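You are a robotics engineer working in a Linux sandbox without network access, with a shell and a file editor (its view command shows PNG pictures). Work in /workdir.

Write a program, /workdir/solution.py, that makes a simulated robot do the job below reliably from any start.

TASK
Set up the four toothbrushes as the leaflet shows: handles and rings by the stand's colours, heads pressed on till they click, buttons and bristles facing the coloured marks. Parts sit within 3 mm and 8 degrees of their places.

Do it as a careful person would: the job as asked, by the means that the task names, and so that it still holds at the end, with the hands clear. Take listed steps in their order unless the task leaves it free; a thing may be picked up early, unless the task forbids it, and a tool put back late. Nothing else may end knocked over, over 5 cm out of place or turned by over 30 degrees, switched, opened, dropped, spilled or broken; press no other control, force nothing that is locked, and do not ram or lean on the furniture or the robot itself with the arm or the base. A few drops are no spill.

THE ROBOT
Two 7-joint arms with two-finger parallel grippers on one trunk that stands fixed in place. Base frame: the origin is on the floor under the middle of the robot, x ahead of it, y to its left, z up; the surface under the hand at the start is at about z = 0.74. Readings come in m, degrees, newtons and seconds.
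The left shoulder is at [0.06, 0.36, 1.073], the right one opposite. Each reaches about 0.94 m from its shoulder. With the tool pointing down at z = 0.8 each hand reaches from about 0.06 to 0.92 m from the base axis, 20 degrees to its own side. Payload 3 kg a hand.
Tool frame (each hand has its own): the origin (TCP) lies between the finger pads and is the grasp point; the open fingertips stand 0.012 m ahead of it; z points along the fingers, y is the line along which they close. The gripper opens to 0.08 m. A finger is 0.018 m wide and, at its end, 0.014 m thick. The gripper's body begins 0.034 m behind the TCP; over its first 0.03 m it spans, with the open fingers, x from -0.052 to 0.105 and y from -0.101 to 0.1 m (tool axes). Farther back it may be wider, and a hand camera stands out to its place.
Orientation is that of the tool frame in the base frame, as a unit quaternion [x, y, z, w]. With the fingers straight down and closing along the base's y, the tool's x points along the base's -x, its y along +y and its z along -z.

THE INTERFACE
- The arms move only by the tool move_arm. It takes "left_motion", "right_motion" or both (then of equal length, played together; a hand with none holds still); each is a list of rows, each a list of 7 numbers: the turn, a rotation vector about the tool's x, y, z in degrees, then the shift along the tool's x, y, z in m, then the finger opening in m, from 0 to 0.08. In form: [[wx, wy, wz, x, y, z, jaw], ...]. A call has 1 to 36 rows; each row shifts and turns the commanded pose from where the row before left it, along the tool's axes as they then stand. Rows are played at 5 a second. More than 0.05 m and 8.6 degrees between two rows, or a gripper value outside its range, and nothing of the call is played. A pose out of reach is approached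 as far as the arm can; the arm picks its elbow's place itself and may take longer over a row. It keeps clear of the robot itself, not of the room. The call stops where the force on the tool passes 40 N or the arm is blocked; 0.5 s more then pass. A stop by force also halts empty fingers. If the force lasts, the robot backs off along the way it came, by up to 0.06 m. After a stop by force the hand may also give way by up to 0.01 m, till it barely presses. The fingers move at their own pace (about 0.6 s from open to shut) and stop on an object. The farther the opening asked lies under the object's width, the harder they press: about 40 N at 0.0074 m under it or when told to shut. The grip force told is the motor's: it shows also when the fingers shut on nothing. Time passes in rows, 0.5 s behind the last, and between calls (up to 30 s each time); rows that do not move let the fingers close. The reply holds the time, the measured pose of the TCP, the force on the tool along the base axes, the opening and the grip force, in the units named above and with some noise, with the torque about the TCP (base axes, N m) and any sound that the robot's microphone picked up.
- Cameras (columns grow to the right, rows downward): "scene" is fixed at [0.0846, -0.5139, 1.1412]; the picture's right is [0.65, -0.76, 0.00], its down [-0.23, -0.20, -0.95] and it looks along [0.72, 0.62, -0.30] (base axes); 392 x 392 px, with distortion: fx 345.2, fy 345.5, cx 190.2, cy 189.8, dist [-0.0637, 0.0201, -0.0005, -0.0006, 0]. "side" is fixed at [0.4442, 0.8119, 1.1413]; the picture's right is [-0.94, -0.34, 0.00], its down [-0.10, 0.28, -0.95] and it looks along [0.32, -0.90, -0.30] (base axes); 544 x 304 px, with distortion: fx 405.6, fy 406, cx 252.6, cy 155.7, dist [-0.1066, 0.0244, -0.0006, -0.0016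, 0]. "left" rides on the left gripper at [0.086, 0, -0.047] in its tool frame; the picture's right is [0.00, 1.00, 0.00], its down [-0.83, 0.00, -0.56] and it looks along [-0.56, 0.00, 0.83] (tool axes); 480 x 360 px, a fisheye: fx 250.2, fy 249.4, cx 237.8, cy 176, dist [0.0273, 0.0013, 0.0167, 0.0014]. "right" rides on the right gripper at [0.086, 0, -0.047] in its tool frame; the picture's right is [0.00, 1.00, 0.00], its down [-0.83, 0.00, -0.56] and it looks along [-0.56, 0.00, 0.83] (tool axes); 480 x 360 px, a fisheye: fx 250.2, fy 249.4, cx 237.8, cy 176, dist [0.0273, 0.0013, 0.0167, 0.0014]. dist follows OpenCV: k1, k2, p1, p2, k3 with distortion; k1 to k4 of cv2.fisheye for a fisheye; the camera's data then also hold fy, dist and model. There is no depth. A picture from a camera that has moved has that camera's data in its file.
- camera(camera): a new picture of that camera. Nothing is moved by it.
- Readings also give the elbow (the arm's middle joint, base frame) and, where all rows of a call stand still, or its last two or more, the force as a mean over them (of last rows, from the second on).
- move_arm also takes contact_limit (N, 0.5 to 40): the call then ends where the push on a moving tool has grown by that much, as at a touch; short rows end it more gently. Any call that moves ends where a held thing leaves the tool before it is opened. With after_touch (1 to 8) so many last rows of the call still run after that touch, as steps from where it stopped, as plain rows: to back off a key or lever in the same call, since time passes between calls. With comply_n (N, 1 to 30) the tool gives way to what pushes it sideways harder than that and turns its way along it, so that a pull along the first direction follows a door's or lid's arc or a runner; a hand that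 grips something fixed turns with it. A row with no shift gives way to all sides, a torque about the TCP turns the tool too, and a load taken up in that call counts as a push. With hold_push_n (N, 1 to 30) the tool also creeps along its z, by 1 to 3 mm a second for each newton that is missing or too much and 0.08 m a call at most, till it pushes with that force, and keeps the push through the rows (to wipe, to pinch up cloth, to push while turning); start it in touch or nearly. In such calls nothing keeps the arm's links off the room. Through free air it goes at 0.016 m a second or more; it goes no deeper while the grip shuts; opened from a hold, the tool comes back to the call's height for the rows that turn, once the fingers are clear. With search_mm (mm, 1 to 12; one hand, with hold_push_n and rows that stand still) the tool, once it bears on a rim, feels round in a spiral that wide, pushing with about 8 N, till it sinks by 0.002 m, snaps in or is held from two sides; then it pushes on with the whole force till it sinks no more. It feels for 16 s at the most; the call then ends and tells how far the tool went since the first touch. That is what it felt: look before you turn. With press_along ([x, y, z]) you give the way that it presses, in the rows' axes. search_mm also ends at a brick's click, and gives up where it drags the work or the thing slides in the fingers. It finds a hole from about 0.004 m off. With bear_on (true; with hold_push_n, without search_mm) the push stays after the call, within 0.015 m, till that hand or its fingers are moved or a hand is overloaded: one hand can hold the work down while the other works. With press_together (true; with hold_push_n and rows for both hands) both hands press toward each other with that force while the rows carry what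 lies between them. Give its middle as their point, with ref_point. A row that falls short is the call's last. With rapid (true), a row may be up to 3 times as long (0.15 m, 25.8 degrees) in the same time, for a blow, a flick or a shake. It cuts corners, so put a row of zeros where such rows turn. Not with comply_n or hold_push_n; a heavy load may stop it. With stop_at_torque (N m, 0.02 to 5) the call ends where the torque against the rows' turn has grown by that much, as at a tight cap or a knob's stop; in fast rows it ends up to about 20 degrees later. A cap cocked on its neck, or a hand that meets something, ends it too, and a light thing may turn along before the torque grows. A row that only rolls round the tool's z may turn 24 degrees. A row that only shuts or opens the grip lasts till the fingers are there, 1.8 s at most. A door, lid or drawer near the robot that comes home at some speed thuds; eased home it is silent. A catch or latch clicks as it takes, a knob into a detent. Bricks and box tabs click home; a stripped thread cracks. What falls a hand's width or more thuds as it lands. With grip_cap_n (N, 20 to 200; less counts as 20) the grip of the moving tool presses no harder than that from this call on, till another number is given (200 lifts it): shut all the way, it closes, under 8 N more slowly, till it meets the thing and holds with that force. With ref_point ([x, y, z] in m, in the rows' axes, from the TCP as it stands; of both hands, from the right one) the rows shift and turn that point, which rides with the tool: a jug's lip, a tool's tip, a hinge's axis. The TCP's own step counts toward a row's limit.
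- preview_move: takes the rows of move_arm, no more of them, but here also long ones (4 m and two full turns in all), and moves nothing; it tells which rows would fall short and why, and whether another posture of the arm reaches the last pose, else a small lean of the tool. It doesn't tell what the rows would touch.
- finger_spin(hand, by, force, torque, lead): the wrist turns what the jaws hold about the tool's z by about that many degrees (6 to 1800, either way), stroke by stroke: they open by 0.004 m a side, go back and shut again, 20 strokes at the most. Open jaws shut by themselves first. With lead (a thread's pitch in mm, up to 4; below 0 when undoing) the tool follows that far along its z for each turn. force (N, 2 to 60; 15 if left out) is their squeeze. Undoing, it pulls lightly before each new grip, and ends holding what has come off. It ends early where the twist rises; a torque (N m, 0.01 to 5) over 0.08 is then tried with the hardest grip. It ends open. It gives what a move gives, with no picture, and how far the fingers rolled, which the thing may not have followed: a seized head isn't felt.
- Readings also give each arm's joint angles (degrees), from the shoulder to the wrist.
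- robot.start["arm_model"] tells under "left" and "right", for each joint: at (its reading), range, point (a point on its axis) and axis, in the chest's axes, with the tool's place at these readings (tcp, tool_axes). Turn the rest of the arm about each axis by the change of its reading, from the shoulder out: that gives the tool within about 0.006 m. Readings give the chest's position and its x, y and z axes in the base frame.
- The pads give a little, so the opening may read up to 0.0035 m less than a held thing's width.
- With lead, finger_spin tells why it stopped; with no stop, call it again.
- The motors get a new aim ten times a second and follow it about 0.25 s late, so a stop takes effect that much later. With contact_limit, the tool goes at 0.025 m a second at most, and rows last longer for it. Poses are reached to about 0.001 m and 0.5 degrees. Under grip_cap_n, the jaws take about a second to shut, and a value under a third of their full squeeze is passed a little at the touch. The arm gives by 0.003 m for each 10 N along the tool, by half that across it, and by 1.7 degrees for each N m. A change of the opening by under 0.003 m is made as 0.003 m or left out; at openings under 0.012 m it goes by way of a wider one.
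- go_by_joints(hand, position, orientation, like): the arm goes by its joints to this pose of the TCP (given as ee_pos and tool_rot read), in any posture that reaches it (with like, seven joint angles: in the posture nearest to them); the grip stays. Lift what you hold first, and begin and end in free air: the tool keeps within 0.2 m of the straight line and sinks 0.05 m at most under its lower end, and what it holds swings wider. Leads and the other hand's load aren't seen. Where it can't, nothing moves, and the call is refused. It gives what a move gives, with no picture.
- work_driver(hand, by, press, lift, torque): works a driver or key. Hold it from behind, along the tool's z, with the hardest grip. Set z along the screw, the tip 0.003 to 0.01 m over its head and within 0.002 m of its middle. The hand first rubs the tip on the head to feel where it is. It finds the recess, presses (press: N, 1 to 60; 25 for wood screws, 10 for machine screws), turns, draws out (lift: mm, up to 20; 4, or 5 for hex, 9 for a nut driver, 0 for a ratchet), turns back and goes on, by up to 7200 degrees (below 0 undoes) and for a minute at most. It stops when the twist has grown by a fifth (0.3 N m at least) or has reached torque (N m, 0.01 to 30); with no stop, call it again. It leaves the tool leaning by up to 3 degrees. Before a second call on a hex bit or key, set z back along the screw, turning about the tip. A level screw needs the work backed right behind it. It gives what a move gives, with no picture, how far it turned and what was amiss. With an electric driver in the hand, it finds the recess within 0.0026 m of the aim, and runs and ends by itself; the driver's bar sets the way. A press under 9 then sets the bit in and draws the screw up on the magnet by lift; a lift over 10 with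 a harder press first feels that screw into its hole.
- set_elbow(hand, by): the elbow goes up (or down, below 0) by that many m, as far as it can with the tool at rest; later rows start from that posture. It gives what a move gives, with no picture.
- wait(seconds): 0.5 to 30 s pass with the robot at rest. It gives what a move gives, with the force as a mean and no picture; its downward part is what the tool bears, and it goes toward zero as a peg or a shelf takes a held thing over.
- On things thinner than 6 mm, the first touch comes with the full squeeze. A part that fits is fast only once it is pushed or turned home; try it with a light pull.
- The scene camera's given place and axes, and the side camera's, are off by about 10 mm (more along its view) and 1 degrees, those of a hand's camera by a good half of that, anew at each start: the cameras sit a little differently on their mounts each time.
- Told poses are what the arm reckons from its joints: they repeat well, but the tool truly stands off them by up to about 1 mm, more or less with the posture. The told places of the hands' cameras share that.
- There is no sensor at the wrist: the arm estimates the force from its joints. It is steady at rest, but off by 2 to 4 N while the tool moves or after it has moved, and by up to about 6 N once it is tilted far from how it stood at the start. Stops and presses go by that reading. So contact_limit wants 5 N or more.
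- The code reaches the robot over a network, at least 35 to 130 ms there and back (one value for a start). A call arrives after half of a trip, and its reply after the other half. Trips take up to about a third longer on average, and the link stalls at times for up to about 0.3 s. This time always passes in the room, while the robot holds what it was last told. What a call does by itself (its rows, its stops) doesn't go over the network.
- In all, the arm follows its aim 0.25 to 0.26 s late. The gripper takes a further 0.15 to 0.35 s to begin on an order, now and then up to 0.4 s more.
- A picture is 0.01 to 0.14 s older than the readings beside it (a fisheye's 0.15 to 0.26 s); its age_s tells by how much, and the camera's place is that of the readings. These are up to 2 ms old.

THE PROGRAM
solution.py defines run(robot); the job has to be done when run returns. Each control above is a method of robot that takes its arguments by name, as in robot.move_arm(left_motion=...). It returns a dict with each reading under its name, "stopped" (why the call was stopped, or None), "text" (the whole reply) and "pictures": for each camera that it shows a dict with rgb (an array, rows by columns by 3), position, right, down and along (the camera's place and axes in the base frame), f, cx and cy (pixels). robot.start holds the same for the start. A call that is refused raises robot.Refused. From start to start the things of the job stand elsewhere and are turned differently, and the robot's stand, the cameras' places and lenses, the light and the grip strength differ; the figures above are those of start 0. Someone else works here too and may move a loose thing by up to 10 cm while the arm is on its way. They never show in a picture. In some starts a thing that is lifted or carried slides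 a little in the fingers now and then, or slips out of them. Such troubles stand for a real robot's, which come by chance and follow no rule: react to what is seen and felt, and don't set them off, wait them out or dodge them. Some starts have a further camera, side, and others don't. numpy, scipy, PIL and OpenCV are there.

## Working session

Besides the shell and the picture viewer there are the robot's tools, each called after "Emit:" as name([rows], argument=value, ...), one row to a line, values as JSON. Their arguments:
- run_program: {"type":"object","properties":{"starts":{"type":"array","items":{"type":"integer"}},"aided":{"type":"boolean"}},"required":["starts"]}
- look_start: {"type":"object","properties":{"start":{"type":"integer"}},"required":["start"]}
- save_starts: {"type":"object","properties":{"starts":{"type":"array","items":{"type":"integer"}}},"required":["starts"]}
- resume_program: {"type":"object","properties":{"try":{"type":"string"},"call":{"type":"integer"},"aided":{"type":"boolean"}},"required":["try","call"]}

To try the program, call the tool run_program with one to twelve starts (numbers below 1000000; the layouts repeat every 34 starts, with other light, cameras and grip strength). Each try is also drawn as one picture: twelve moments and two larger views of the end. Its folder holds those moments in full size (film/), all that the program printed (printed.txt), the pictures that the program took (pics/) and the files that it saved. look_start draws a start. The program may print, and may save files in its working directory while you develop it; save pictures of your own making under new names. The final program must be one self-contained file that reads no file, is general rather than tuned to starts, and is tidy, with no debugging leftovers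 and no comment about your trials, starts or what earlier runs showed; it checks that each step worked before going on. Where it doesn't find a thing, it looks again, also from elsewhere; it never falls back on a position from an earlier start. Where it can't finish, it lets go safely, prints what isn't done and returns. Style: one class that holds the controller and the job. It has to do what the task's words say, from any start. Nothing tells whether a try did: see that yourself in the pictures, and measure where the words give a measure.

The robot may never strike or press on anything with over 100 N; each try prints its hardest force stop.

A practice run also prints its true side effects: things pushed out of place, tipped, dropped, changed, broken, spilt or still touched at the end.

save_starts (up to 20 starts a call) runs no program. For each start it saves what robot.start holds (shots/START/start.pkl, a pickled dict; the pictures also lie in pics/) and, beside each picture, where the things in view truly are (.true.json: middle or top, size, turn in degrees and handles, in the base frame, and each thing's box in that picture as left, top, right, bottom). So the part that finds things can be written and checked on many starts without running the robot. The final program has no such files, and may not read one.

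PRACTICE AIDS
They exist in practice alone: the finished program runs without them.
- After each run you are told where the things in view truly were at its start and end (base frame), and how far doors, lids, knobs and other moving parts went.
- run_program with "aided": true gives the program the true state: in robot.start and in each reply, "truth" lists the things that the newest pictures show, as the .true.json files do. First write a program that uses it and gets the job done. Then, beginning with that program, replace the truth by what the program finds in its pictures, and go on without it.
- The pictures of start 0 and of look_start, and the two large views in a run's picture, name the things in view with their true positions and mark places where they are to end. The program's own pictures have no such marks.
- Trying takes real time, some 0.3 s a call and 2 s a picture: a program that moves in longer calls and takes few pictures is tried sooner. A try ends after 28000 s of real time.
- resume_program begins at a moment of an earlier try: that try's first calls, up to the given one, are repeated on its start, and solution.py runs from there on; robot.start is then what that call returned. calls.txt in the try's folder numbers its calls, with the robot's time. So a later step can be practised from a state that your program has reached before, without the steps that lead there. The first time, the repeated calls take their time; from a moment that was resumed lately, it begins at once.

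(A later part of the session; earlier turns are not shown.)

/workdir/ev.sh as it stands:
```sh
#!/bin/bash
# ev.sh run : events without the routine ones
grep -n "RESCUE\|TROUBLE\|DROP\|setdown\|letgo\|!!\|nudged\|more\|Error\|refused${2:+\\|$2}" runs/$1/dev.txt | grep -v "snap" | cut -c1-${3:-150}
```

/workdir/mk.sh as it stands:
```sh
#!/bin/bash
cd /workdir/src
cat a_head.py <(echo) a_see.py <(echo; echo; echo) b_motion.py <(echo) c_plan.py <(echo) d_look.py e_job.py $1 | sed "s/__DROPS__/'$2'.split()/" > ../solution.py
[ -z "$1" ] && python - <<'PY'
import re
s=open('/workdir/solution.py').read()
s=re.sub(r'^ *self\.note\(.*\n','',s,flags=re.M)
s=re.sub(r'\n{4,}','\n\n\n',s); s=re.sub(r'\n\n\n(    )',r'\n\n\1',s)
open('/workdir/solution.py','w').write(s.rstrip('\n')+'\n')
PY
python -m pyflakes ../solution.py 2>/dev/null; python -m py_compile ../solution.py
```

```bash
cd /workdir; ./mk.sh; ./ev.sh 031_start263 | tail -8; ./ev.sh 031_start265 "down\|MOVE" | head -30; cat src/t_mc.py
```

```text
253: 895 refused
254: 895 refused
285: 978 TROUBLE the head for the blue handle is not to be seen or not to be reached
307:1072 TROUBLE the head for the blue handle is not to be seen or not to be reached
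329:1171 TROUBLE the head for the blue handle is not to be seen or not to be reached
351:1270 TROUBLE the head for the blue handle is not to be seen or not to be reached
373:1371 TROUBLE the head for the blue handle is not to be seen or not to be reached
390:1449 refused
31: 115 MOVE pink handle right tilt 40 az 50 h 0.1330 turn -35 seat  [0.709 0.231 0.74]
40: 161    down [0.0 0.0 0.0] -0.3 z 0.8805 F [0.6 -1.3 -1.0] w 0.0248 q [29 55 -8 78 -8 7 -162]
43: 167 MOVE orange handle left tilt 40 az -20 h 0.1400 turn 25 seat  [0.79 0.265 0.74]
52: 213    down [0.0 0.0 0.0] 0.1 z 0.8877 F [-1.8 0.2 2.7] w 0.0242 q [41 77 -22 35 -10 40 -128]
55: 219 MOVE green handle left tilt 40 az -20 h 0.1330 turn 65 spare inplace [0.864 0.342 0.74]
62: 250 MOVE green handle left tilt 40 az -21 h 0.1330 turn 6 seat  [0.864 0.342 0.74]
68: 281 DROP handle [0.842 0.107 1.072]
69: 282    !! heard: thud
70: 285 TROUBLE the green handle has slipped out of the fingers
116: 481 MOVE blue handle left tilt 40 az -26 h 0.1330 turn 7 seat  [0.784 0.208 0.74]
125: 516    down [0.0 0.0 0.0] 41.6 z 0.9225 F [0.2 2.8 1.8] w 0.0248 q [18 47 0 88 -6 2 -175]
129: 527    down [0.0 0.0 0.0] 42.6 z 0.9232 F [-1.1 1.1 2.0] w 0.0248 q [18 47 0 89 -6 0 -175]
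133: 537    down [1.0 0.0 0.0] 42.7 z 0.9231 F [0.2 0.9 4.2] w 0.0248 q [19 47 -1 89 -5 0 -175]
137: 548    down [-1.0 0.0 0.0] 42.9 z 0.9234 F [-0.4 2.2 2.2] w 0.0248 q [19 47 0 89 -8 0 -172]
141: 558    down [0.0 1.0 0.0] 42.4 z 0.9229 F [-0.1 2.9 1.9] w 0.0248 q [19 47 0 89 -7 0 -173]
145: 569    down [0.0 -1.0 0.0] 42.9 z 0.9235 F [0.2 1.3 1.7] w 0.0245 q [20 47 -1 89 -5 -1 -175]
146: 570 TROUBLE the blue handle does not go in
147: 570   setdown [0.678 -0.001 0.74] up 1.00 cost 0.6
150: 587   letgo [0.678 -0.0003 0.7403] up 1.00 z 0.8728 F [-0.2 -2.5 0.9] w 0.0245
196: 784 MOVE blue handle left tilt 40 az 50 h 0.1330 turn -91 seat  [0.678 -0.0 0.74]
205: 833    down [0.0 0.0 0.0] 1.6 z 0.8827 F [-0.6 -0.4 3.6] w 0.0245 q [-9 59 35 82 -30 11 -191]
208: 839 TROUBLE the green handle is not to be seen or not to be reached
230: 927 TROUBLE the green handle is not to be seen or not to be reached
252:1009 TROUBLE the green handle is not to be seen or not to be reached
274:1090 TROUBLE the green handle is not to be seen or not to be reached
296:1171 TROUBLE the green handle is not to be seen or not to be reached
319:1252 MOVE pink ring right tilt 20 az 10 h 0.0100 turn 5 seat  [0.655 -0.292 0.764]
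328:1294    down [0.0 0.0 0.0] -1.0 z 0.9107 F [0.1 -0.7 0.9] w 0.0158 q [25 55 -2 66 -8 35 -166]
331:1300 MOVE orange ring right tilt 30 az -10 h 0.0110 turn 25 seat  [0.666 -0.193 0.764]
340:1336    down [0.0 0.0 0.0] -0.4 z 0.9116 F [0.2 -0.3 -0.7] w 0.0161 q [20 48 -2 83 -5 16 -171]
from tj import *
def world(J,T):
    heads=[]
    for t in T:
        n=t['name']; c=np.array(t['centre']); A=yawed(t['yaw']-90)
        if 'stand' in n: J.stand=Record(top=np.r_[c[:2],.77],axes=A,size=STAND_SIZE,colours=list(COLOURS))
        elif 'board' in n: J.board=Record(top=np.r_[c[:2],.754],axes=A,size=BOARD_SIZE)
        elif 'leaf' in n:
            B=yawed(t['yaw']+90); J.leaflet=Record(top=np.r_[c[:2],.871]-B[:,0]*.023,axes=B@Rotation.from_euler('y',-62,degrees=True).as_matrix(),size=LEAFLET_SIZE)
        else:
            k='handle' if 'handle' in n else 'ring' if 'ring' in n else 'head'
            f=np.r_[c[:2],t['foot_top_z'][0]]-(A[:,0]*.0023 if k=='head' else 0)
            if k=='head': heads.append((f,A))
            else: p=next(p for p in J.parts if p.kind==k and p.colour==n.split()[0]); p.foot,p.axes=f,A
    for p,(f,A) in zip(J.parts[8:],sorted(heads,key=lambda h:-h[0][1])): p.foot,p.axes=f,A
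def seat(J,p): p.foot,p.axes,p.clicked=J.seat(p),J.stand.axes,p.kind=='head'
def play(J,until,out):
    J.inspect=lambda:None
    for it in range(30):
        if until(): return True
        if max(p.setbacks for p in J.parts)>6: return False
        try: m=J.next_move()
        except Trouble: return False
        if m is None: return True
        p=m.part; riders=J.riders(p)
        if p is J.stranded: J.stranded=None
        if m.goal: g=m.goal; out.append(p.colour[0]+p.kind[:2]+('>' if g.is_seat else '~')); p.foot,p.axes=g.foot,g.axes; p.clicked=g.is_seat and p.kind=='head'
        else:
            p.setbacks+=1; g=next(J.ways_down(J.hold_of(m,m.p,m.R)),None)
            if g is None: out.append('NOWAYDOWN'); return False
            p.foot,p.axes=g.foot.copy(),g.axes
            if p.kind=='ring' and abs(p.axes[2,2])>.5: p.foot[2]=TABLE; p.axes=np.eye(3)
            out.append(p.colour[0]+p.kind[:2]+('^' if is_upright(p) else '_')+'%.0f'%m.cost)
        for r in riders: r.foot=J.seat(r)
    return False
if __name__=='__main__':
  kind=sys.argv[1]; rng=np.random.default_rng(int(sys.argv[3])); ok=0; n=0
  for s in eval(sys.argv[2]):
    J=Off(); world(J,truth(s)); out=[]; t0=time.time(); rng=np.random.default_rng(s+100*int(sys.argv[3]))
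    if kind=='none':
        r=play(J,lambda:False,out); print(s,r,len(out),' '.join(o for o in out if '>' not in o),'%.0fs'%(time.time()-t0),flush=True); continue
    k=list(KINDS).index(kind); order=[J.parts[4*k+i] for i in rng.permutation(4)]; i=rng.integers(4); p=order[i]
    for q in J.parts[:4*k]+order[:i]: seat(J,q)
    f=max(0,rng.uniform(-1,1)); c0=p.foot+f*(J.seat(p)-p.foot); L=KINDS[kind].length; balls=J.obstacles([p])
    for tries in range(10000):
        c=c0+(1+tries/300)*rng.normal(size=3)*[1,1,0]*{'handle':.06,'ring':.025,'head':.035}[kind]
        A=np.eye(3) if kind=='ring' else Rotation.from_euler('ZYZ',[rng.uniform(0,360),90,rng.choice([90,-90])],degrees=True).as_matrix()
        c[2]=J.ground(c)+(.004 if kind=='ring' else KINDS[kind].profile[0][1]+.0005); b=part_balls(kind,c-A[:,2]*L/2,A)
        hi=balls[balls[:,2]+balls[:,3]>c[2]]
        if (np.linalg.norm(b[:,None,:3]-hi[:,:3],axis=2)-b[:,3:]-hi[:,3]).min()>-.001 and J.ground(b[:,:3]).max()<=J.ground(c) and not covers(J.leaflet,c): break
    p.foot,p.axes=c-A[:,2]*L/2,A
    r=play(J,lambda:J.is_done(p),out); ok+=r; n+=1
    if not r: pickle.dump((J.stand,J.board,J.leaflet,J.parts,[q is p for q in J.parts].index(True)),open(f'/tmp/f_{kind}{s}.pkl','wb'))
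    if not r or len(out)>9: print(s,'ok ' if r else 'FAIL',p.colour[0],((c-J.stand.top)@J.stand.axes).round(3),'hd %.0f'%heading(A[:,2]),' '.join(out),'%.0fs'%(time.time()-t0),flush=True)
  print(ok,n)
```

```bash
cd /workdir; python - <<'EOF'
import cv2,glob,numpy as np
ims=[]
for r in ('031_start263','031_start265'):
    im=cv2.imread(f'runs/{r}/film.png'); ims.append(cv2.resize(im[400:600,1020:1220],None,fx=2.5,fy=2.5,interpolation=cv2.INTER_CUBIC)); print(sorted(glob.glob(f'runs/{r}/film/*'))[-3:])
fs=[sorted(glob.glob(f'runs/{r}/film/*'))[-1] for r in ('031_start263','031_start265')]
cv2.imwrite('v/a.png',np.hstack(ims))
EOF
```

```text
['runs/031_start263/film/09_1029s.png', 'runs/031_start263/film/10_1270s.png', 'runs/031_start263/film/11_1472s.png']
['runs/031_start265/film/09_1269s.png', 'runs/031_start265/film/10_1485s.png', 'runs/031_start265/film/11_1796s.png']
```

View /workdir/v/a.png

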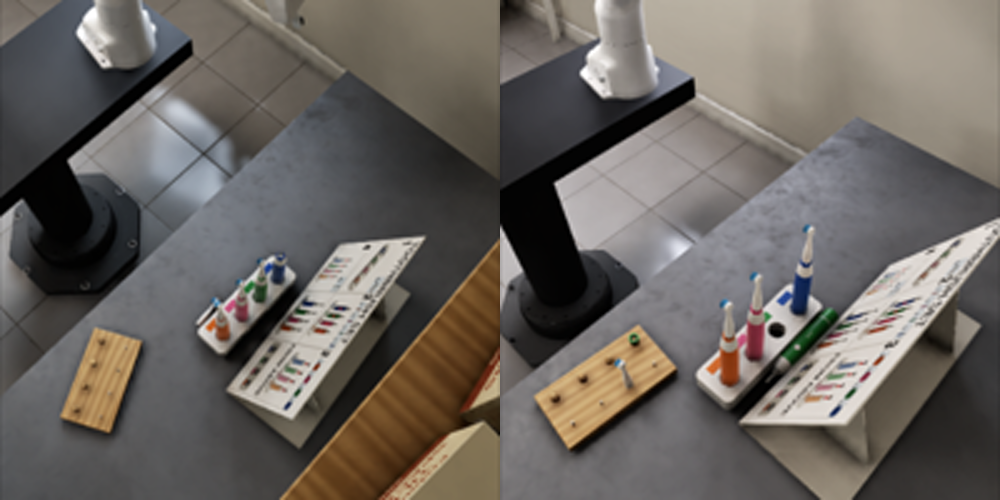

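```bash
cd /workdir && ./mk.sh && python tidy.py; cmp solution.py old/final_v3.py && wc solution.py && ls runs | tail -5
```

```text
unused top: ['__init__']
attrs never read: {'white'}
 1726 11148 93098 solution.py
031_start262
031_start263
031_start264
031_start265
031_start266
```

```bash
cd /workdir && grep -n "white" solution.py | head -20; sed -n 1,420p solution.py
```

```text
27:#   profile, rims, painted, white: (height, radius) pairs of its outline, its round edges and its skin
39:        white=[(.134, .012), (.144, .01)], paint_heights=[.025, .064, .103], sight=.55,
47:        white=[], paint_heights=[.006], sight=.3,
54:        painted=[], white=[(.003, .007), (.015, .007), (.03, .005), (.045, .003), (.058, .003)],
64:              painted=[(.0068, .0058), (.0103, .0045)], white=[])
197:    paints["white"] = np.clip((grey / cv2.GaussianBlur(grey, (0, 0), 10) - 1.05) / 0.4, 0, 1) * (saturation < 0.3)
325:    """Points a little under a part's painted or white skin."""
584:                                                           ("white", part_core(part.kind, "white"))) if len(core)]
586:    cores += [("white", np.array([-1.15 * middle, 1.15 * middle]), -0.5)] * is_head
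1191:            painted += 3 * share(sights, "white", fit.origin + part_core("head", "white") @ fit.axes.T).mean()
1210:            shares += layer(sights, "white", [rest + heights[0]]) * ~covers(margin, GRID)
"""Sets up four toothbrushes in their stand: first the handles, then the rings, then the heads."""
from contextlib import suppress
from functools import lru_cache, partial
from itertools import chain, compress, permutations, product
from types import SimpleNamespace as Record

import cv2
import numpy as np
from scipy.optimize import least_squares
from scipy.spatial.transform import Rotation

HANDS = ("left", "right")
COLOURS = ("blue", "green", "pink", "orange")
UP = np.array([0.0, 0.0, 1.0])
TABLE = 0.74

# The stand has its origin in the middle of its top; its x points from the wells to the marks.
STAND_SIZE = np.array([0.076, 0.244, 0.030])
STAND_PLACES = (np.arange(4) - 1.5) * 0.058
WELL_X, WELL_DEPTH = -0.008, 0.022
MARK_X, MARK_SIZE = 0.022, (0.0148, 0.0298)
BOARD_SIZE = np.array([0.11, 0.2, 0.014])
PEGS = np.array(list(product((-.028, .028), (-.075, -.025, .025, .075), [.010])))
LEAFLET_SIZE, LEAFLET_LEAN = np.array([0.297, 0.42, 0.002]), 28

# A part has its origin in the middle of its foot, z along it and x toward its button or bristles.
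#   profile, rims, painted, white: (height, radius) pairs of its outline, its round edges and its skin
#   paint_heights: where its colour is     sight: the distance up to which it can be measured
#   grasps: (tool's tilt, TCP's height, extra cost) while it stands     holds: heights to take it by otherwise
#   width: between the pads                opening: of the fingers when they come and go
#   seat: height of its foot on a handle   depth: how far it is lifted to come off its place
#   mouth, inside: the heights over the end of its way at which it enters and at which it is surely in
KINDS = {
    "handle": Record(
        profile=[(0, .0137), (.06, .0142), (.1284, .0127), (.139, .0112), (.1485, .0085), (.1486, .0051),
                 (.155, .0051), (.1563, .004), (.1564, .002), (.175, .002)],
        rims=[(0, .0137), (.1284, .0127), (.1485, .0085), (.1486, .0051), (.1563, .004), (.175, .002)], bore=0,
        painted=[(.006, .0137), (.035, .014), (.06, .0142), (.085, .0137), (.122, .013)],
        white=[(.134, .012), (.144, .01)], paint_heights=[.025, .064, .103], sight=.55,
        grasps=[(20, .145, 2), (30, .141, 1), (40, .140, .7), (40, .133, 0), (50, .132, .2)],
        holds=[.015, .035, .055, .075, .122, .134],
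        length=.175, width=.025, opening=.044, seat=0, depth=.022, mouth=.022, inside=.008),
    "ring": Record(
        profile=[(0, .0083), (.008, .0084)],
        rims=[(0, .0082), (0, .0056), (.008, .0084), (.008, .0056)], bore=.0056,
        painted=[(0, .007), (.004, .0084), (.008, .007), (.002, .0056), (.006, .0056)],
        white=[], paint_heights=[.006], sight=.3,
        grasps=[(20, .010, .3), (30, .011, 0), (40, .011, 0), (25, .0156, 2), (38, .016, 2)],
        holds=[.004],
        length=.008, width=.017, opening=.032, seat=.148, depth=.027, mouth=.006, inside=.002),
    "head": Record(
        profile=[(0, .007), (.012, .007), (.025, .0062), (.04, .0042), (.05, .0033), (.062, .0033)],
        rims=[(0, .007)], bore=0,
        painted=[], white=[(.003, .007), (.015, .007), (.03, .005), (.045, .003), (.058, .003)],
        paint_heights=[.066], sight=.3,
        grasps=[(20, .051, .2), (30, .051, 0), (40, .051, .1)],
        holds=[.008, .02, .035, .049],
        length=.0726, width=.008, opening=.034, seat=.156, depth=.019, mouth=.019, inside=.0158),
}
BUTTON_HEIGHT, BUTTON_X, BUTTON_RADIUS = 0.1015, 0.0139, 0.0055
DISC_HEIGHT = 0.066
DISC = Record(profile=[(-.0033, .005), (-.0013, .0066), (.003, .0066), (.0031, .0058), (.0103, .0058)],
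              rims=[(-.0033, .005), (.003, .0066), (.0103, .0058)], bore=0,
              painted=[(.0068, .0058), (.0103, .0045)], white=[])

# The gripper as boxes in the tool's axes (x, |y| and z ranges); a finger's y counts from its pad.
FINGER_BOXES = np.array([[(-.009, .009), (0, .014), (-.012, .012)],
                         [(-.011, .011), (0, .026), (-.034, -.012)]])
BODY_BOXES = np.array([[(-.022, .022), (-.104, .104), (-.045, -.034)],
                       [(-.032, .032), (-.104, .104), (-.100, -.040)],
                       [(-.052, -.03), (-.017, .017), (-.080, -.043)],
                       [(.066, .098), (-.022, .022), (-.075, -.044)],
                       [(.066, .108), (-.022, .022), (-.085, -.057)],
                       [(.030, .088), (-.012, .012), (-.095, -.060)],
                       [(-.045, .045), (-.090, .090), (-.135, -.100)]])
FINGER_CORNERS, BODY_CORNERS = (np.array([corner for box in boxes for corner in product(*box)])
                                for boxes in (FINGER_BOXES, BODY_BOXES))
CAMERA_PLACE = np.array([0.086, 0.0, -0.047])
CAMERA_AXES = np.array([[0, 1, 0], [-0.82708, 0, -0.56208], [-0.56208, 0, 0.82708]])

# The spots of the table at which things are searched for.
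CELL = 0.003
GRID = np.stack(np.meshgrid(np.arange(.44, 1.14, CELL), np.arange(-.7, .8, CELL), [0], indexing="ij"), -1)[:, :, 0]

# Stances of the left hand for pictures; those of the right hand mirror them. An azimuth near 180 makes the
# camera look ahead. Overviews are (x, y, z, azimuth, tilt), the others (distance, azimuth, tilt).
OVERVIEWS = [[(.55, .42, 1.1, 180, 0), (.55, .1, 1.1, 180, 0), (.72, .33, 1.08, 0, 35)],
             [(.62, .58, 1.1, 140, 0), (.68, .25, 1.08, 180, -10), (.64, -.02, 1.1, 210, 0),
              (.84, .4, 1.1, 10, 10), (.82, .1, 1.1, 0, 10)]]
STAND_VIEWS = [[(.45, -20, 42), (.32, -35, 40), (.32, 10, 42), (.31, -15, 22)],
               [(.4, 5, 30), (.33, -30, 25), (.33, 25, 35)]]
CLOSE_VIEWS = [(.22, -5, 44), (.22, 5, 14), (.22, -45, 36), (.22, 45, 36), (.22, 170, 0),
               (.27, -20, 35), (.27, 10, 10), (.27, 130, 0), (.27, 230, 0)]
ROUND_VIEWS = [(.26, 130, 0), (.26, 230, 0), (.26, 0, 0)]
SLANT_VIEWS = [(.21, 130, 0), (.21, 230, 0), (.21, 0, 5)]
FRONT_VIEWS = [(.24, 150, -12), (.24, 205, -12), (.26, 180, 0), (.26, 140, 0)]

TRIAL_OFFSETS = 0.001 * np.array([[0, 0, 0], [0, 0, 0], [1, 0, 0], [-1, 0, 0], [0, 1, 0], [0, -1, 0]])
AZIMUTH_STEP = 5
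AZIMUTHS = np.arange(-90, 91, AZIMUTH_STEP)
TURNS = 360 // AZIMUTH_STEP
ODD_TILTS = (-45, -30, -15, 0, 20, 35, 45, 50, 58)
REGRASP_COST = 2.0
NO_FIT = Record(support=0, score=0)
MOST_SETBACKS, MOST_TROUBLES, MOST_MOVES = 14, 28, 90


class Trouble(Exception):
    """A step did not go as planned."""


class NoWay(Trouble):
    """An arm cannot get to a pose."""


class Unseen(Trouble):
    """A held part does not show where it should."""


def unit(v):
    return v / (np.linalg.norm(v, axis=-1, keepdims=True) + 1e-12)


def wrap(degrees):
    return (degrees + 180) % 360 - 180


def heading(v):
    return np.degrees(np.arctan2(v[..., 1], v[..., 0]))


def yawed(degrees):
    return Rotation.from_euler("z", degrees, degrees=True).as_matrix()


def tool_axes(azimuth, tilt):
    """Fingers down and leaning toward the azimuth, with the camera on top."""
    angles = np.stack(np.broadcast_arrays(azimuth, 180 - np.asarray(tilt)), -1)
    return Rotation.from_euler("ZY", angles, degrees=True).as_matrix() * [-1, -1, 1]


def tip_drop(R):
    """How far the fingertips reach below the TCP."""
    return 0.012 * np.abs(R[..., 2, 2]) + 0.009 * np.abs(R[..., 2, 0])


def is_upright(part):
    return part.axes[2, 2] > 0.9


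def label(part):
    return f"head for the {part.colour} handle" if part.kind == "head" else f"{part.colour} {part.kind}"


def paint_of(part):
    return "bristles" if part.kind == "head" else part.colour


def part_balls(kind, foot, axes):
    """Balls (x, y, z, radius) that together fill a part."""
    heights, radii = np.transpose(KINDS[kind].profile)
    h = np.linspace(radii[0] / 2, heights[-1] - min(radii[-1], .004), 1 + int(heights[-1] / .009))
    balls = np.c_[foot + h[:, None] * axes[:, 2], np.interp(h, heights, radii)]
    if kind == "head":
        balls = np.r_[balls, [[*(foot + axes @ [x, 0, DISC_HEIGHT]), .0068] for x in (.001, .004)]]
    return balls


def slab_balls(slab, radius):
    """Balls that lie just under the top of a box, given by the middle of its top, its axes and its size."""
    x, y = np.meshgrid(*[np.linspace(-1, 1, 1 + int(0.8 * s / radius)) * (s / 2 - 0.6 * radius) for s in slab.size[:2]])
    local = np.c_[x.ravel(), y.ravel(), np.full(x.size, -radius - 0.002)]
    return np.c_[slab.top + local @ slab.axes.T, np.full(x.size, radius)]


# ---------------------------------------------------------------------- pictures and models

# Each paint as (hue, half its range, least saturation, most saturation).
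PAINTS = {"blue": (228, 15, .45, 2), "green": (120, 42, .4, 2), "pink": (340, 18, .36, 2),
          "orange": (17, 11, .42, 2), "bristles": (202, 11, .3, 2), "wood": (34, 9, .33, .72)}


def make_view(picture, tcp, opening, mount):
    """A hand camera's picture with its pose, its paints and the directions of its edges."""
    image = cv2.GaussianBlur(picture["rgb"].astype(np.float32), (0, 0), 0.6)
    tint = np.log(image[::3, ::3].reshape(-1, 3) + 3)
    tint -= tint.mean(1, keepdims=True)
    tinge = np.abs(tint).max(1)
    image /= np.exp(np.median(tint[tinge <= max(0.2, np.percentile(tinge, 5))], 0))
    hue, saturation, value = cv2.split(cv2.cvtColor(image, cv2.COLOR_RGB2HSV))
    saturation *= value / (value + 3)
    paints = {name: np.clip((half - np.abs(wrap(hue - middle))) / 4 + 0.5, 0, 1)
              * np.clip(np.minimum(saturation - least, most - saturation) / 0.1 + 0.5, 0, 1)
              for name, (middle, half, least, most) in PAINTS.items()}
    grey = image.min(2) + 3
    paints["light"] = np.minimum(grey / np.percentile(grey, 97), 1)
    paints["white"] = np.clip((grey / cv2.GaussianBlur(grey, (0, 0), 10) - 1.05) / 0.4, 0, 1) * (saturation < 0.3)
    dx, dy = (cv2.Sobel(image, cv2.CV_32F, *order, scale=1 / 8) for order in ((1, 0), (0, 1)))
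    xx, yy, xy = (dx * dx).sum(2), (dy * dy).sum(2), (dx * dy).sum(2)
    faint = 3 + 0.06 * value
    grain = np.dstack([xx - yy, 2 * xy]) / (xx + yy + faint ** 2)[..., None]
    axes = np.array([picture["right"], picture["down"], picture["along"]])
    return Record(image=image, paints=paints, grain=grain, faint=faint, pale=1 - saturation, opening=opening,
                  p=np.array(tcp), R=Rotation.from_matrix(axes.T @ CAMERA_AXES).as_matrix(), mount=mount,
                  focal=np.array([picture["f"], picture["fy"]]), centre=np.array([picture["cx"], picture["cy"]]),
                  bend=np.r_[picture["dist"][::-1], 1])


def eye(view):
    return view.p + view.R @ (CAMERA_PLACE + view.mount[:3])


def project(view, points):
    axes = Rotation.from_rotvec(view.mount[3:]).as_matrix() @ CAMERA_AXES @ view.R.T
    local = (points - eye(view)) @ axes.T
    off = np.hypot(local[..., 0], local[..., 1]) + 1e-12
    angle = np.minimum(np.arctan2(off, local[..., 2]), 1.3)
    return view.centre + view.focal * local[..., :2] * (angle * np.polyval(view.bend, angle ** 2) / off)[..., None]


def sample(image, pixels, smooth=cv2.INTER_LINEAR):
    if not pixels.size:
        return np.zeros(pixels.shape[:-1] + image.shape[2:])
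    flat = pixels.reshape(-1, pixels.shape[-2], 2).astype(np.float32)
    return cv2.remap(image, flat, None, smooth).reshape(pixels.shape[:-1] + image.shape[2:])


def showing_well(views, point, distance):
    """The views that show a point from no more than this distance."""
    return [view for view in views if np.linalg.norm(eye(view) - point) < distance
            and np.all(np.abs(project(view, point) - view.centre) < view.centre + 10)]


def open_sight(view, balls, subject):
    """The part of a picture in which neither the gripper nor any of the balls hides the subject's balls."""
    def draw(chosen, margin, value):
        radii = view.focal[0] * 1.1 * chosen[:, 3] / np.linalg.norm(chosen[:, :3] - eye(view), axis=1)
        for pixel, radius in zip(project(view, chosen[:, :3]).round().astype(int).tolist(), radii):
            cv2.circle(mask, pixel, int(radius + margin), value, -1)

    mask = np.ones(view.faint.shape, np.uint8)
    half = view.opening / 2
    for side in (-1, 1):
        for x, outline in ((.0095, [(half, .013), (half + .015, .013), (half + .016, -.008), (half, -.008)]),
                           (.011, [(half + .006, -.006), (half + .016, 0), (half + .036, -.03), (half + .016, -.03)])):
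            corners = np.array([(front, side * y, z) for front in (-x, x) for y, z in outline])
            pixels = project(view, view.p + corners @ view.R.T).round().astype(np.int32)
            cv2.fillConvexPoly(mask, cv2.convexHull(pixels), 0)
    palm = project(view, view.p + np.linspace([.026, -.11, -.0325], [.026, .11, -.0325], 15) @ view.R.T)
    cv2.fillPoly(mask, [np.r_[palm, palm[::-1] + [0, len(mask)]].round().astype(np.int32)], 0)
    local = (subject[:, :3] - view.p) @ view.R
    draw(subject[(local[:, 0] > 0.002) & (local[:, 2] < -0.004)], 6, 1)
    depth = np.linalg.norm(subject[:, :3] - eye(view), axis=1).max() if len(subject) else np.inf
    draw(balls[np.linalg.norm(balls[:, :3] - eye(view), axis=1) < depth], 1.5, 0)
    mask = np.pad(mask[4:-4, 4:-4], 4)
    return cv2.erode(mask, np.ones((3, 3), np.uint8)).astype(np.float32)


def circle(radius, height, count=32):
    """Points round the z axis, each with the step to the next."""
    angle = np.arange(count) * 2 * np.pi / count
    x, y = radius * np.cos(angle), radius * np.sin(angle)
    return np.c_[x, y, np.full(count, height), np.c_[-y, x, np.zeros(count)] * 2 * np.pi / count]


def segment(a, b, count):
    step = (np.array(b) - a) / count
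    return np.c_[a + (np.arange(count)[:, None] + 0.5) * step, np.tile(step, (count, 1))]


def flanks(profile, viewpoint):
    """The two lines along which a body of revolution is seen edge on."""
    heights, radii = np.transpose(profile)
    step = max(heights[-1] - heights[0], 0.03) / 70
    h = np.arange(heights[0] + step / 2, heights[-1], step)
    r = np.interp(h, heights, radii)
    slope = (np.interp(h + step / 2, heights, radii) - np.interp(h - step / 2, heights, radii)) / step
    cosine = (r + slope * (viewpoint[2] - h)) / (np.hypot(*viewpoint[:2]) + 1e-9)
    h, r, slope, cosine = (v[np.abs(cosine) < 1] for v in (h, r, slope, cosine))
    lines = []
    for side in (-1, 1):
        angle = np.arctan2(viewpoint[1], viewpoint[0]) + side * np.arccos(cosine)
        x, y = np.cos(angle), np.sin(angle)
        lines.append(np.c_[r * x, r * y, h, step * np.c_[slope * x, slope * y, np.ones_like(h)]])
    return np.concatenate(lines)


def solids(kind, lift=0.0):
    """The bodies of revolution that make up a part, each with its origin and its axes."""
    bodies = [(KINDS[kind], lift * UP, np.eye(3))]
    return bodies + [(DISC, (lift + DISC_HEIGHT) * UP, np.roll(np.eye(3), -1, 1))] * (kind == "head")


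def showing(lines, kind, company, viewpoint):
    """Those points of a part that are hidden neither by itself nor by the rest of its toothbrush."""
    rays = lines[:, None, :3] + unit(viewpoint - lines[:, :3])[:, None] * np.geomspace(.0008, .18, 50)[:, None]
    hidden = np.zeros(len(lines), bool)
    for other in (kind, *company):
        for body, origin, axes in solids(other, KINDS[other].seat - KINDS[kind].seat):
            local = (rays - origin) @ axes
            radius = np.interp(local[..., 2], *np.transpose(body.profile), left=0, right=0)
            off = np.hypot(local[..., 0], local[..., 1])
            hidden |= ((off < radius - 0.0002) & (off > 1.03 * body.bore)).any(1)
    return lines[~hidden]


def part_edges(kind, company, viewpoint):
    """The edges of a part that show from a viewpoint, all in the part's own axes."""
    edges = []
    for body, origin, axes in solids(kind):
        lines = [flanks(body.profile, (viewpoint - origin) @ axes)] + [circle(r, h) for h, r in body.rims]
        edges.append((np.concatenate(lines).reshape(-1, 2, 3) @ axes.T).reshape(-1, 6) + [*origin, 0, 0, 0])
    if kind == "handle" and viewpoint[0] > 0.3 * np.hypot(*viewpoint[:2]) + BUTTON_X:
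        edges.append(circle(BUTTON_RADIUS, BUTTON_X, 20)[:, [2, 0, 1, 5, 3, 4]] + [0, 0, BUTTON_HEIGHT, 0, 0, 0])
    return showing(np.concatenate(edges), kind, company, viewpoint)


def part_skin(kind, company, viewpoint):
    """Points on the coloured skin of a part that show from a viewpoint."""
    points = [origin + circle(r, h, 16)[:, :3] @ axes.T for body, origin, axes in solids(kind) for h, r in body.painted]
    return showing(np.concatenate(points), kind, company, viewpoint)


def part_core(kind, skin):
    """Points a little under a part's painted or white skin."""
    return np.array([origin + axes @ point for body, origin, axes in solids(kind) for h, r in getattr(body, skin)
                     for point in circle(0.7 * r, h, 4)[:, :3]]).reshape(-1, 3)


def slab_edges(size, viewpoint, corner):
    """The sides of a box's top that stand out against the table."""
    edges = []
    for axis, side in ((0, -1), (0, 1), (1, -1), (1, 1)):
        a = np.zeros(3)
        a[axis], a[1 - axis] = side * size[axis] / 2, corner - size[1 - axis] / 2
        if side * viewpoint[axis] > size[axis] / 2:
            a[2] = -size[2]
        edges.append(segment(a, a * np.where(np.arange(3) == 1 - axis, -1, 1), int(size[1 - axis] / 0.006)))
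    return np.concatenate(edges)


def stand_edges(viewpoint):
    edges = slab_edges(STAND_SIZE, viewpoint, 0.016)
    edges = [edges[edges[:, 2] == 0]]
    x, y = np.array(MARK_SIZE) / 2
    for place in STAND_PLACES:
        middle = np.array([MARK_X, place, 0])
        for side in (-1, 1):
            edges.append(segment(middle + [side * x, 0.002 - y, 0], middle + [side * x, y - 0.002, 0], 9))
            edges.append(segment(middle + [0.002 - x, side * y, 0], middle + [x - 0.002, side * y, 0], 5))
    return np.concatenate(edges)


def leaflet_edges(_):
    """The leaflet's foot and sides, with the origin in the middle of its foot."""
    end = np.array([0, LEAFLET_SIZE[1] / 2, 0])
    slope = LEAFLET_SIZE[0] * np.array([np.sin(np.radians(LEAFLET_LEAN)), 0, np.cos(np.radians(LEAFLET_LEAN))])
    return np.concatenate([segment(-end, end, 40), segment(end, end + slope, 25), segment(-end, slope - end, 25)])


def pad_edges(opening, _):
    """The borders of the two black finger pads, in the tool's axes."""
    lines = [((.0093, .0025, .0092), (.0093, .0083, .0092)), ((.0093, .0095, .007), (.0093, .0095, -.0035)),
             ((.006, .0089, -.0054), (-.008, .0089, -.0054)), ((-.0097, .0025, -.0054), (-.0097, .0083, -.0054))]
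    return np.concatenate([segment(*(np.array(line) + [0, opening / 2, 0]) * [1, side, 1], 7)
                           for line in lines for side in (-1, 1)])


def in_tool_axes(view):
    return Record(**{**vars(view), "p": np.zeros(3), "R": np.eye(3)})


def fit_mount(mount, sightings, top, axes):
    """Finds how a camera sits on its mount, from the finger pads and from where the stand appears in each view."""
    marks = np.array([[x, y, 0] for x in (-.03, .03) for y in (-.1, 0, .1)])
    pixels = [project(view, seen.origin + marks @ seen.axes.T) for view, seen in sightings]
    own = [in_tool_axes(view) for view, _ in sightings]
    tips, tip_pixels = np.array([[0, -.05, 0], [0, .05, 0]]), None

    def misfit(x):
        mount[:] = x[:6]
        errors = [x[:6] / 0.008, x[8:9] / 0.001, x[10:] / np.tile([.0004] * 3 + [.001] * 3, len(pixels))]
        for (view, _), seen, play in zip(sightings, pixels, x[10:].reshape(-1, 6)):
            points = marks @ (yawed(np.degrees(x[9])) @ axes).T + top + x[6:9]
            points += play[:3] + np.cross(play[3:], points - view.p)
            errors.append((project(view, points) - seen).ravel() / 0.15)
        if tip_pixels is not None:
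            errors.append((project(own[0], tips) - tip_pixels).ravel() / 0.25)
        return np.concatenate(errors)

    x = least_squares(misfit, np.r_[mount, np.zeros(4 + 6 * len(pixels))], x_scale=0.001).x
    pads = fit_model([(view, np.ones_like(view.faint)) for view in own], partial(pad_edges, own[0].opening),
                     np.zeros(3), np.eye(3), freedoms((.0015, .0015, .0015), (.5, 0, .5)), floor=-1)
    if pads and pads.support > 0.5:
        tip_pixels = project(own[0], pads.origin + tips @ pads.axes.T)
        x = least_squares(misfit, x, x_scale=0.001).x
    mount[:] = x[:6]
    return top + x[6:9], yawed(np.degrees(x[9])) @ axes, (misfit(x) ** 2).sum()


def seen_edges(view, mask, model, origin, axes, floor):
    """A model's visible edge points with their pixels, normals in the picture and weights."""
    edges = model((eye(view) - origin) @ axes)
    points, steps = origin + edges[:, :3] @ axes.T, edges[:, 3:] @ axes.T
    pixels = project(view, points)
    along = project(view, points + steps / 2) - project(view, points - steps / 2)
    weights = np.minimum(np.linalg.norm(along, axis=1) / 2.5, 1)
    keep = (sample(mask, pixels) > 0.99) & (points[:, 2] > floor)
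    return points[keep], pixels[keep], unit(along[keep, ::-1] * [1, -1]), weights[keep]


def edge_offsets(view, pixels, normals, reach):
    """How far along each normal the nearest edge lies, and how distinct it is."""
    steps = np.arange(-reach - 1, reach + 1.1, 0.5)
    values = sample(view.image, pixels[:, None] + steps[:, None] * normals[:, None], cv2.INTER_CUBIC)
    rise = np.linalg.norm(values[:, 2:] - values[:, :-2], axis=2)
    before, middle, after, steps = rise[:, :-2], rise[:, 1:-1], rise[:, 2:], steps[2:-2]
    peaks = middle * ((middle >= before) & (middle > after))
    best = np.arange(len(pixels)), np.argmax(peaks * np.exp(-(steps / reach) ** 2), 1)
    shift = (before - after)[best] / np.minimum((before - 2 * middle + after)[best], -1e-6)
```

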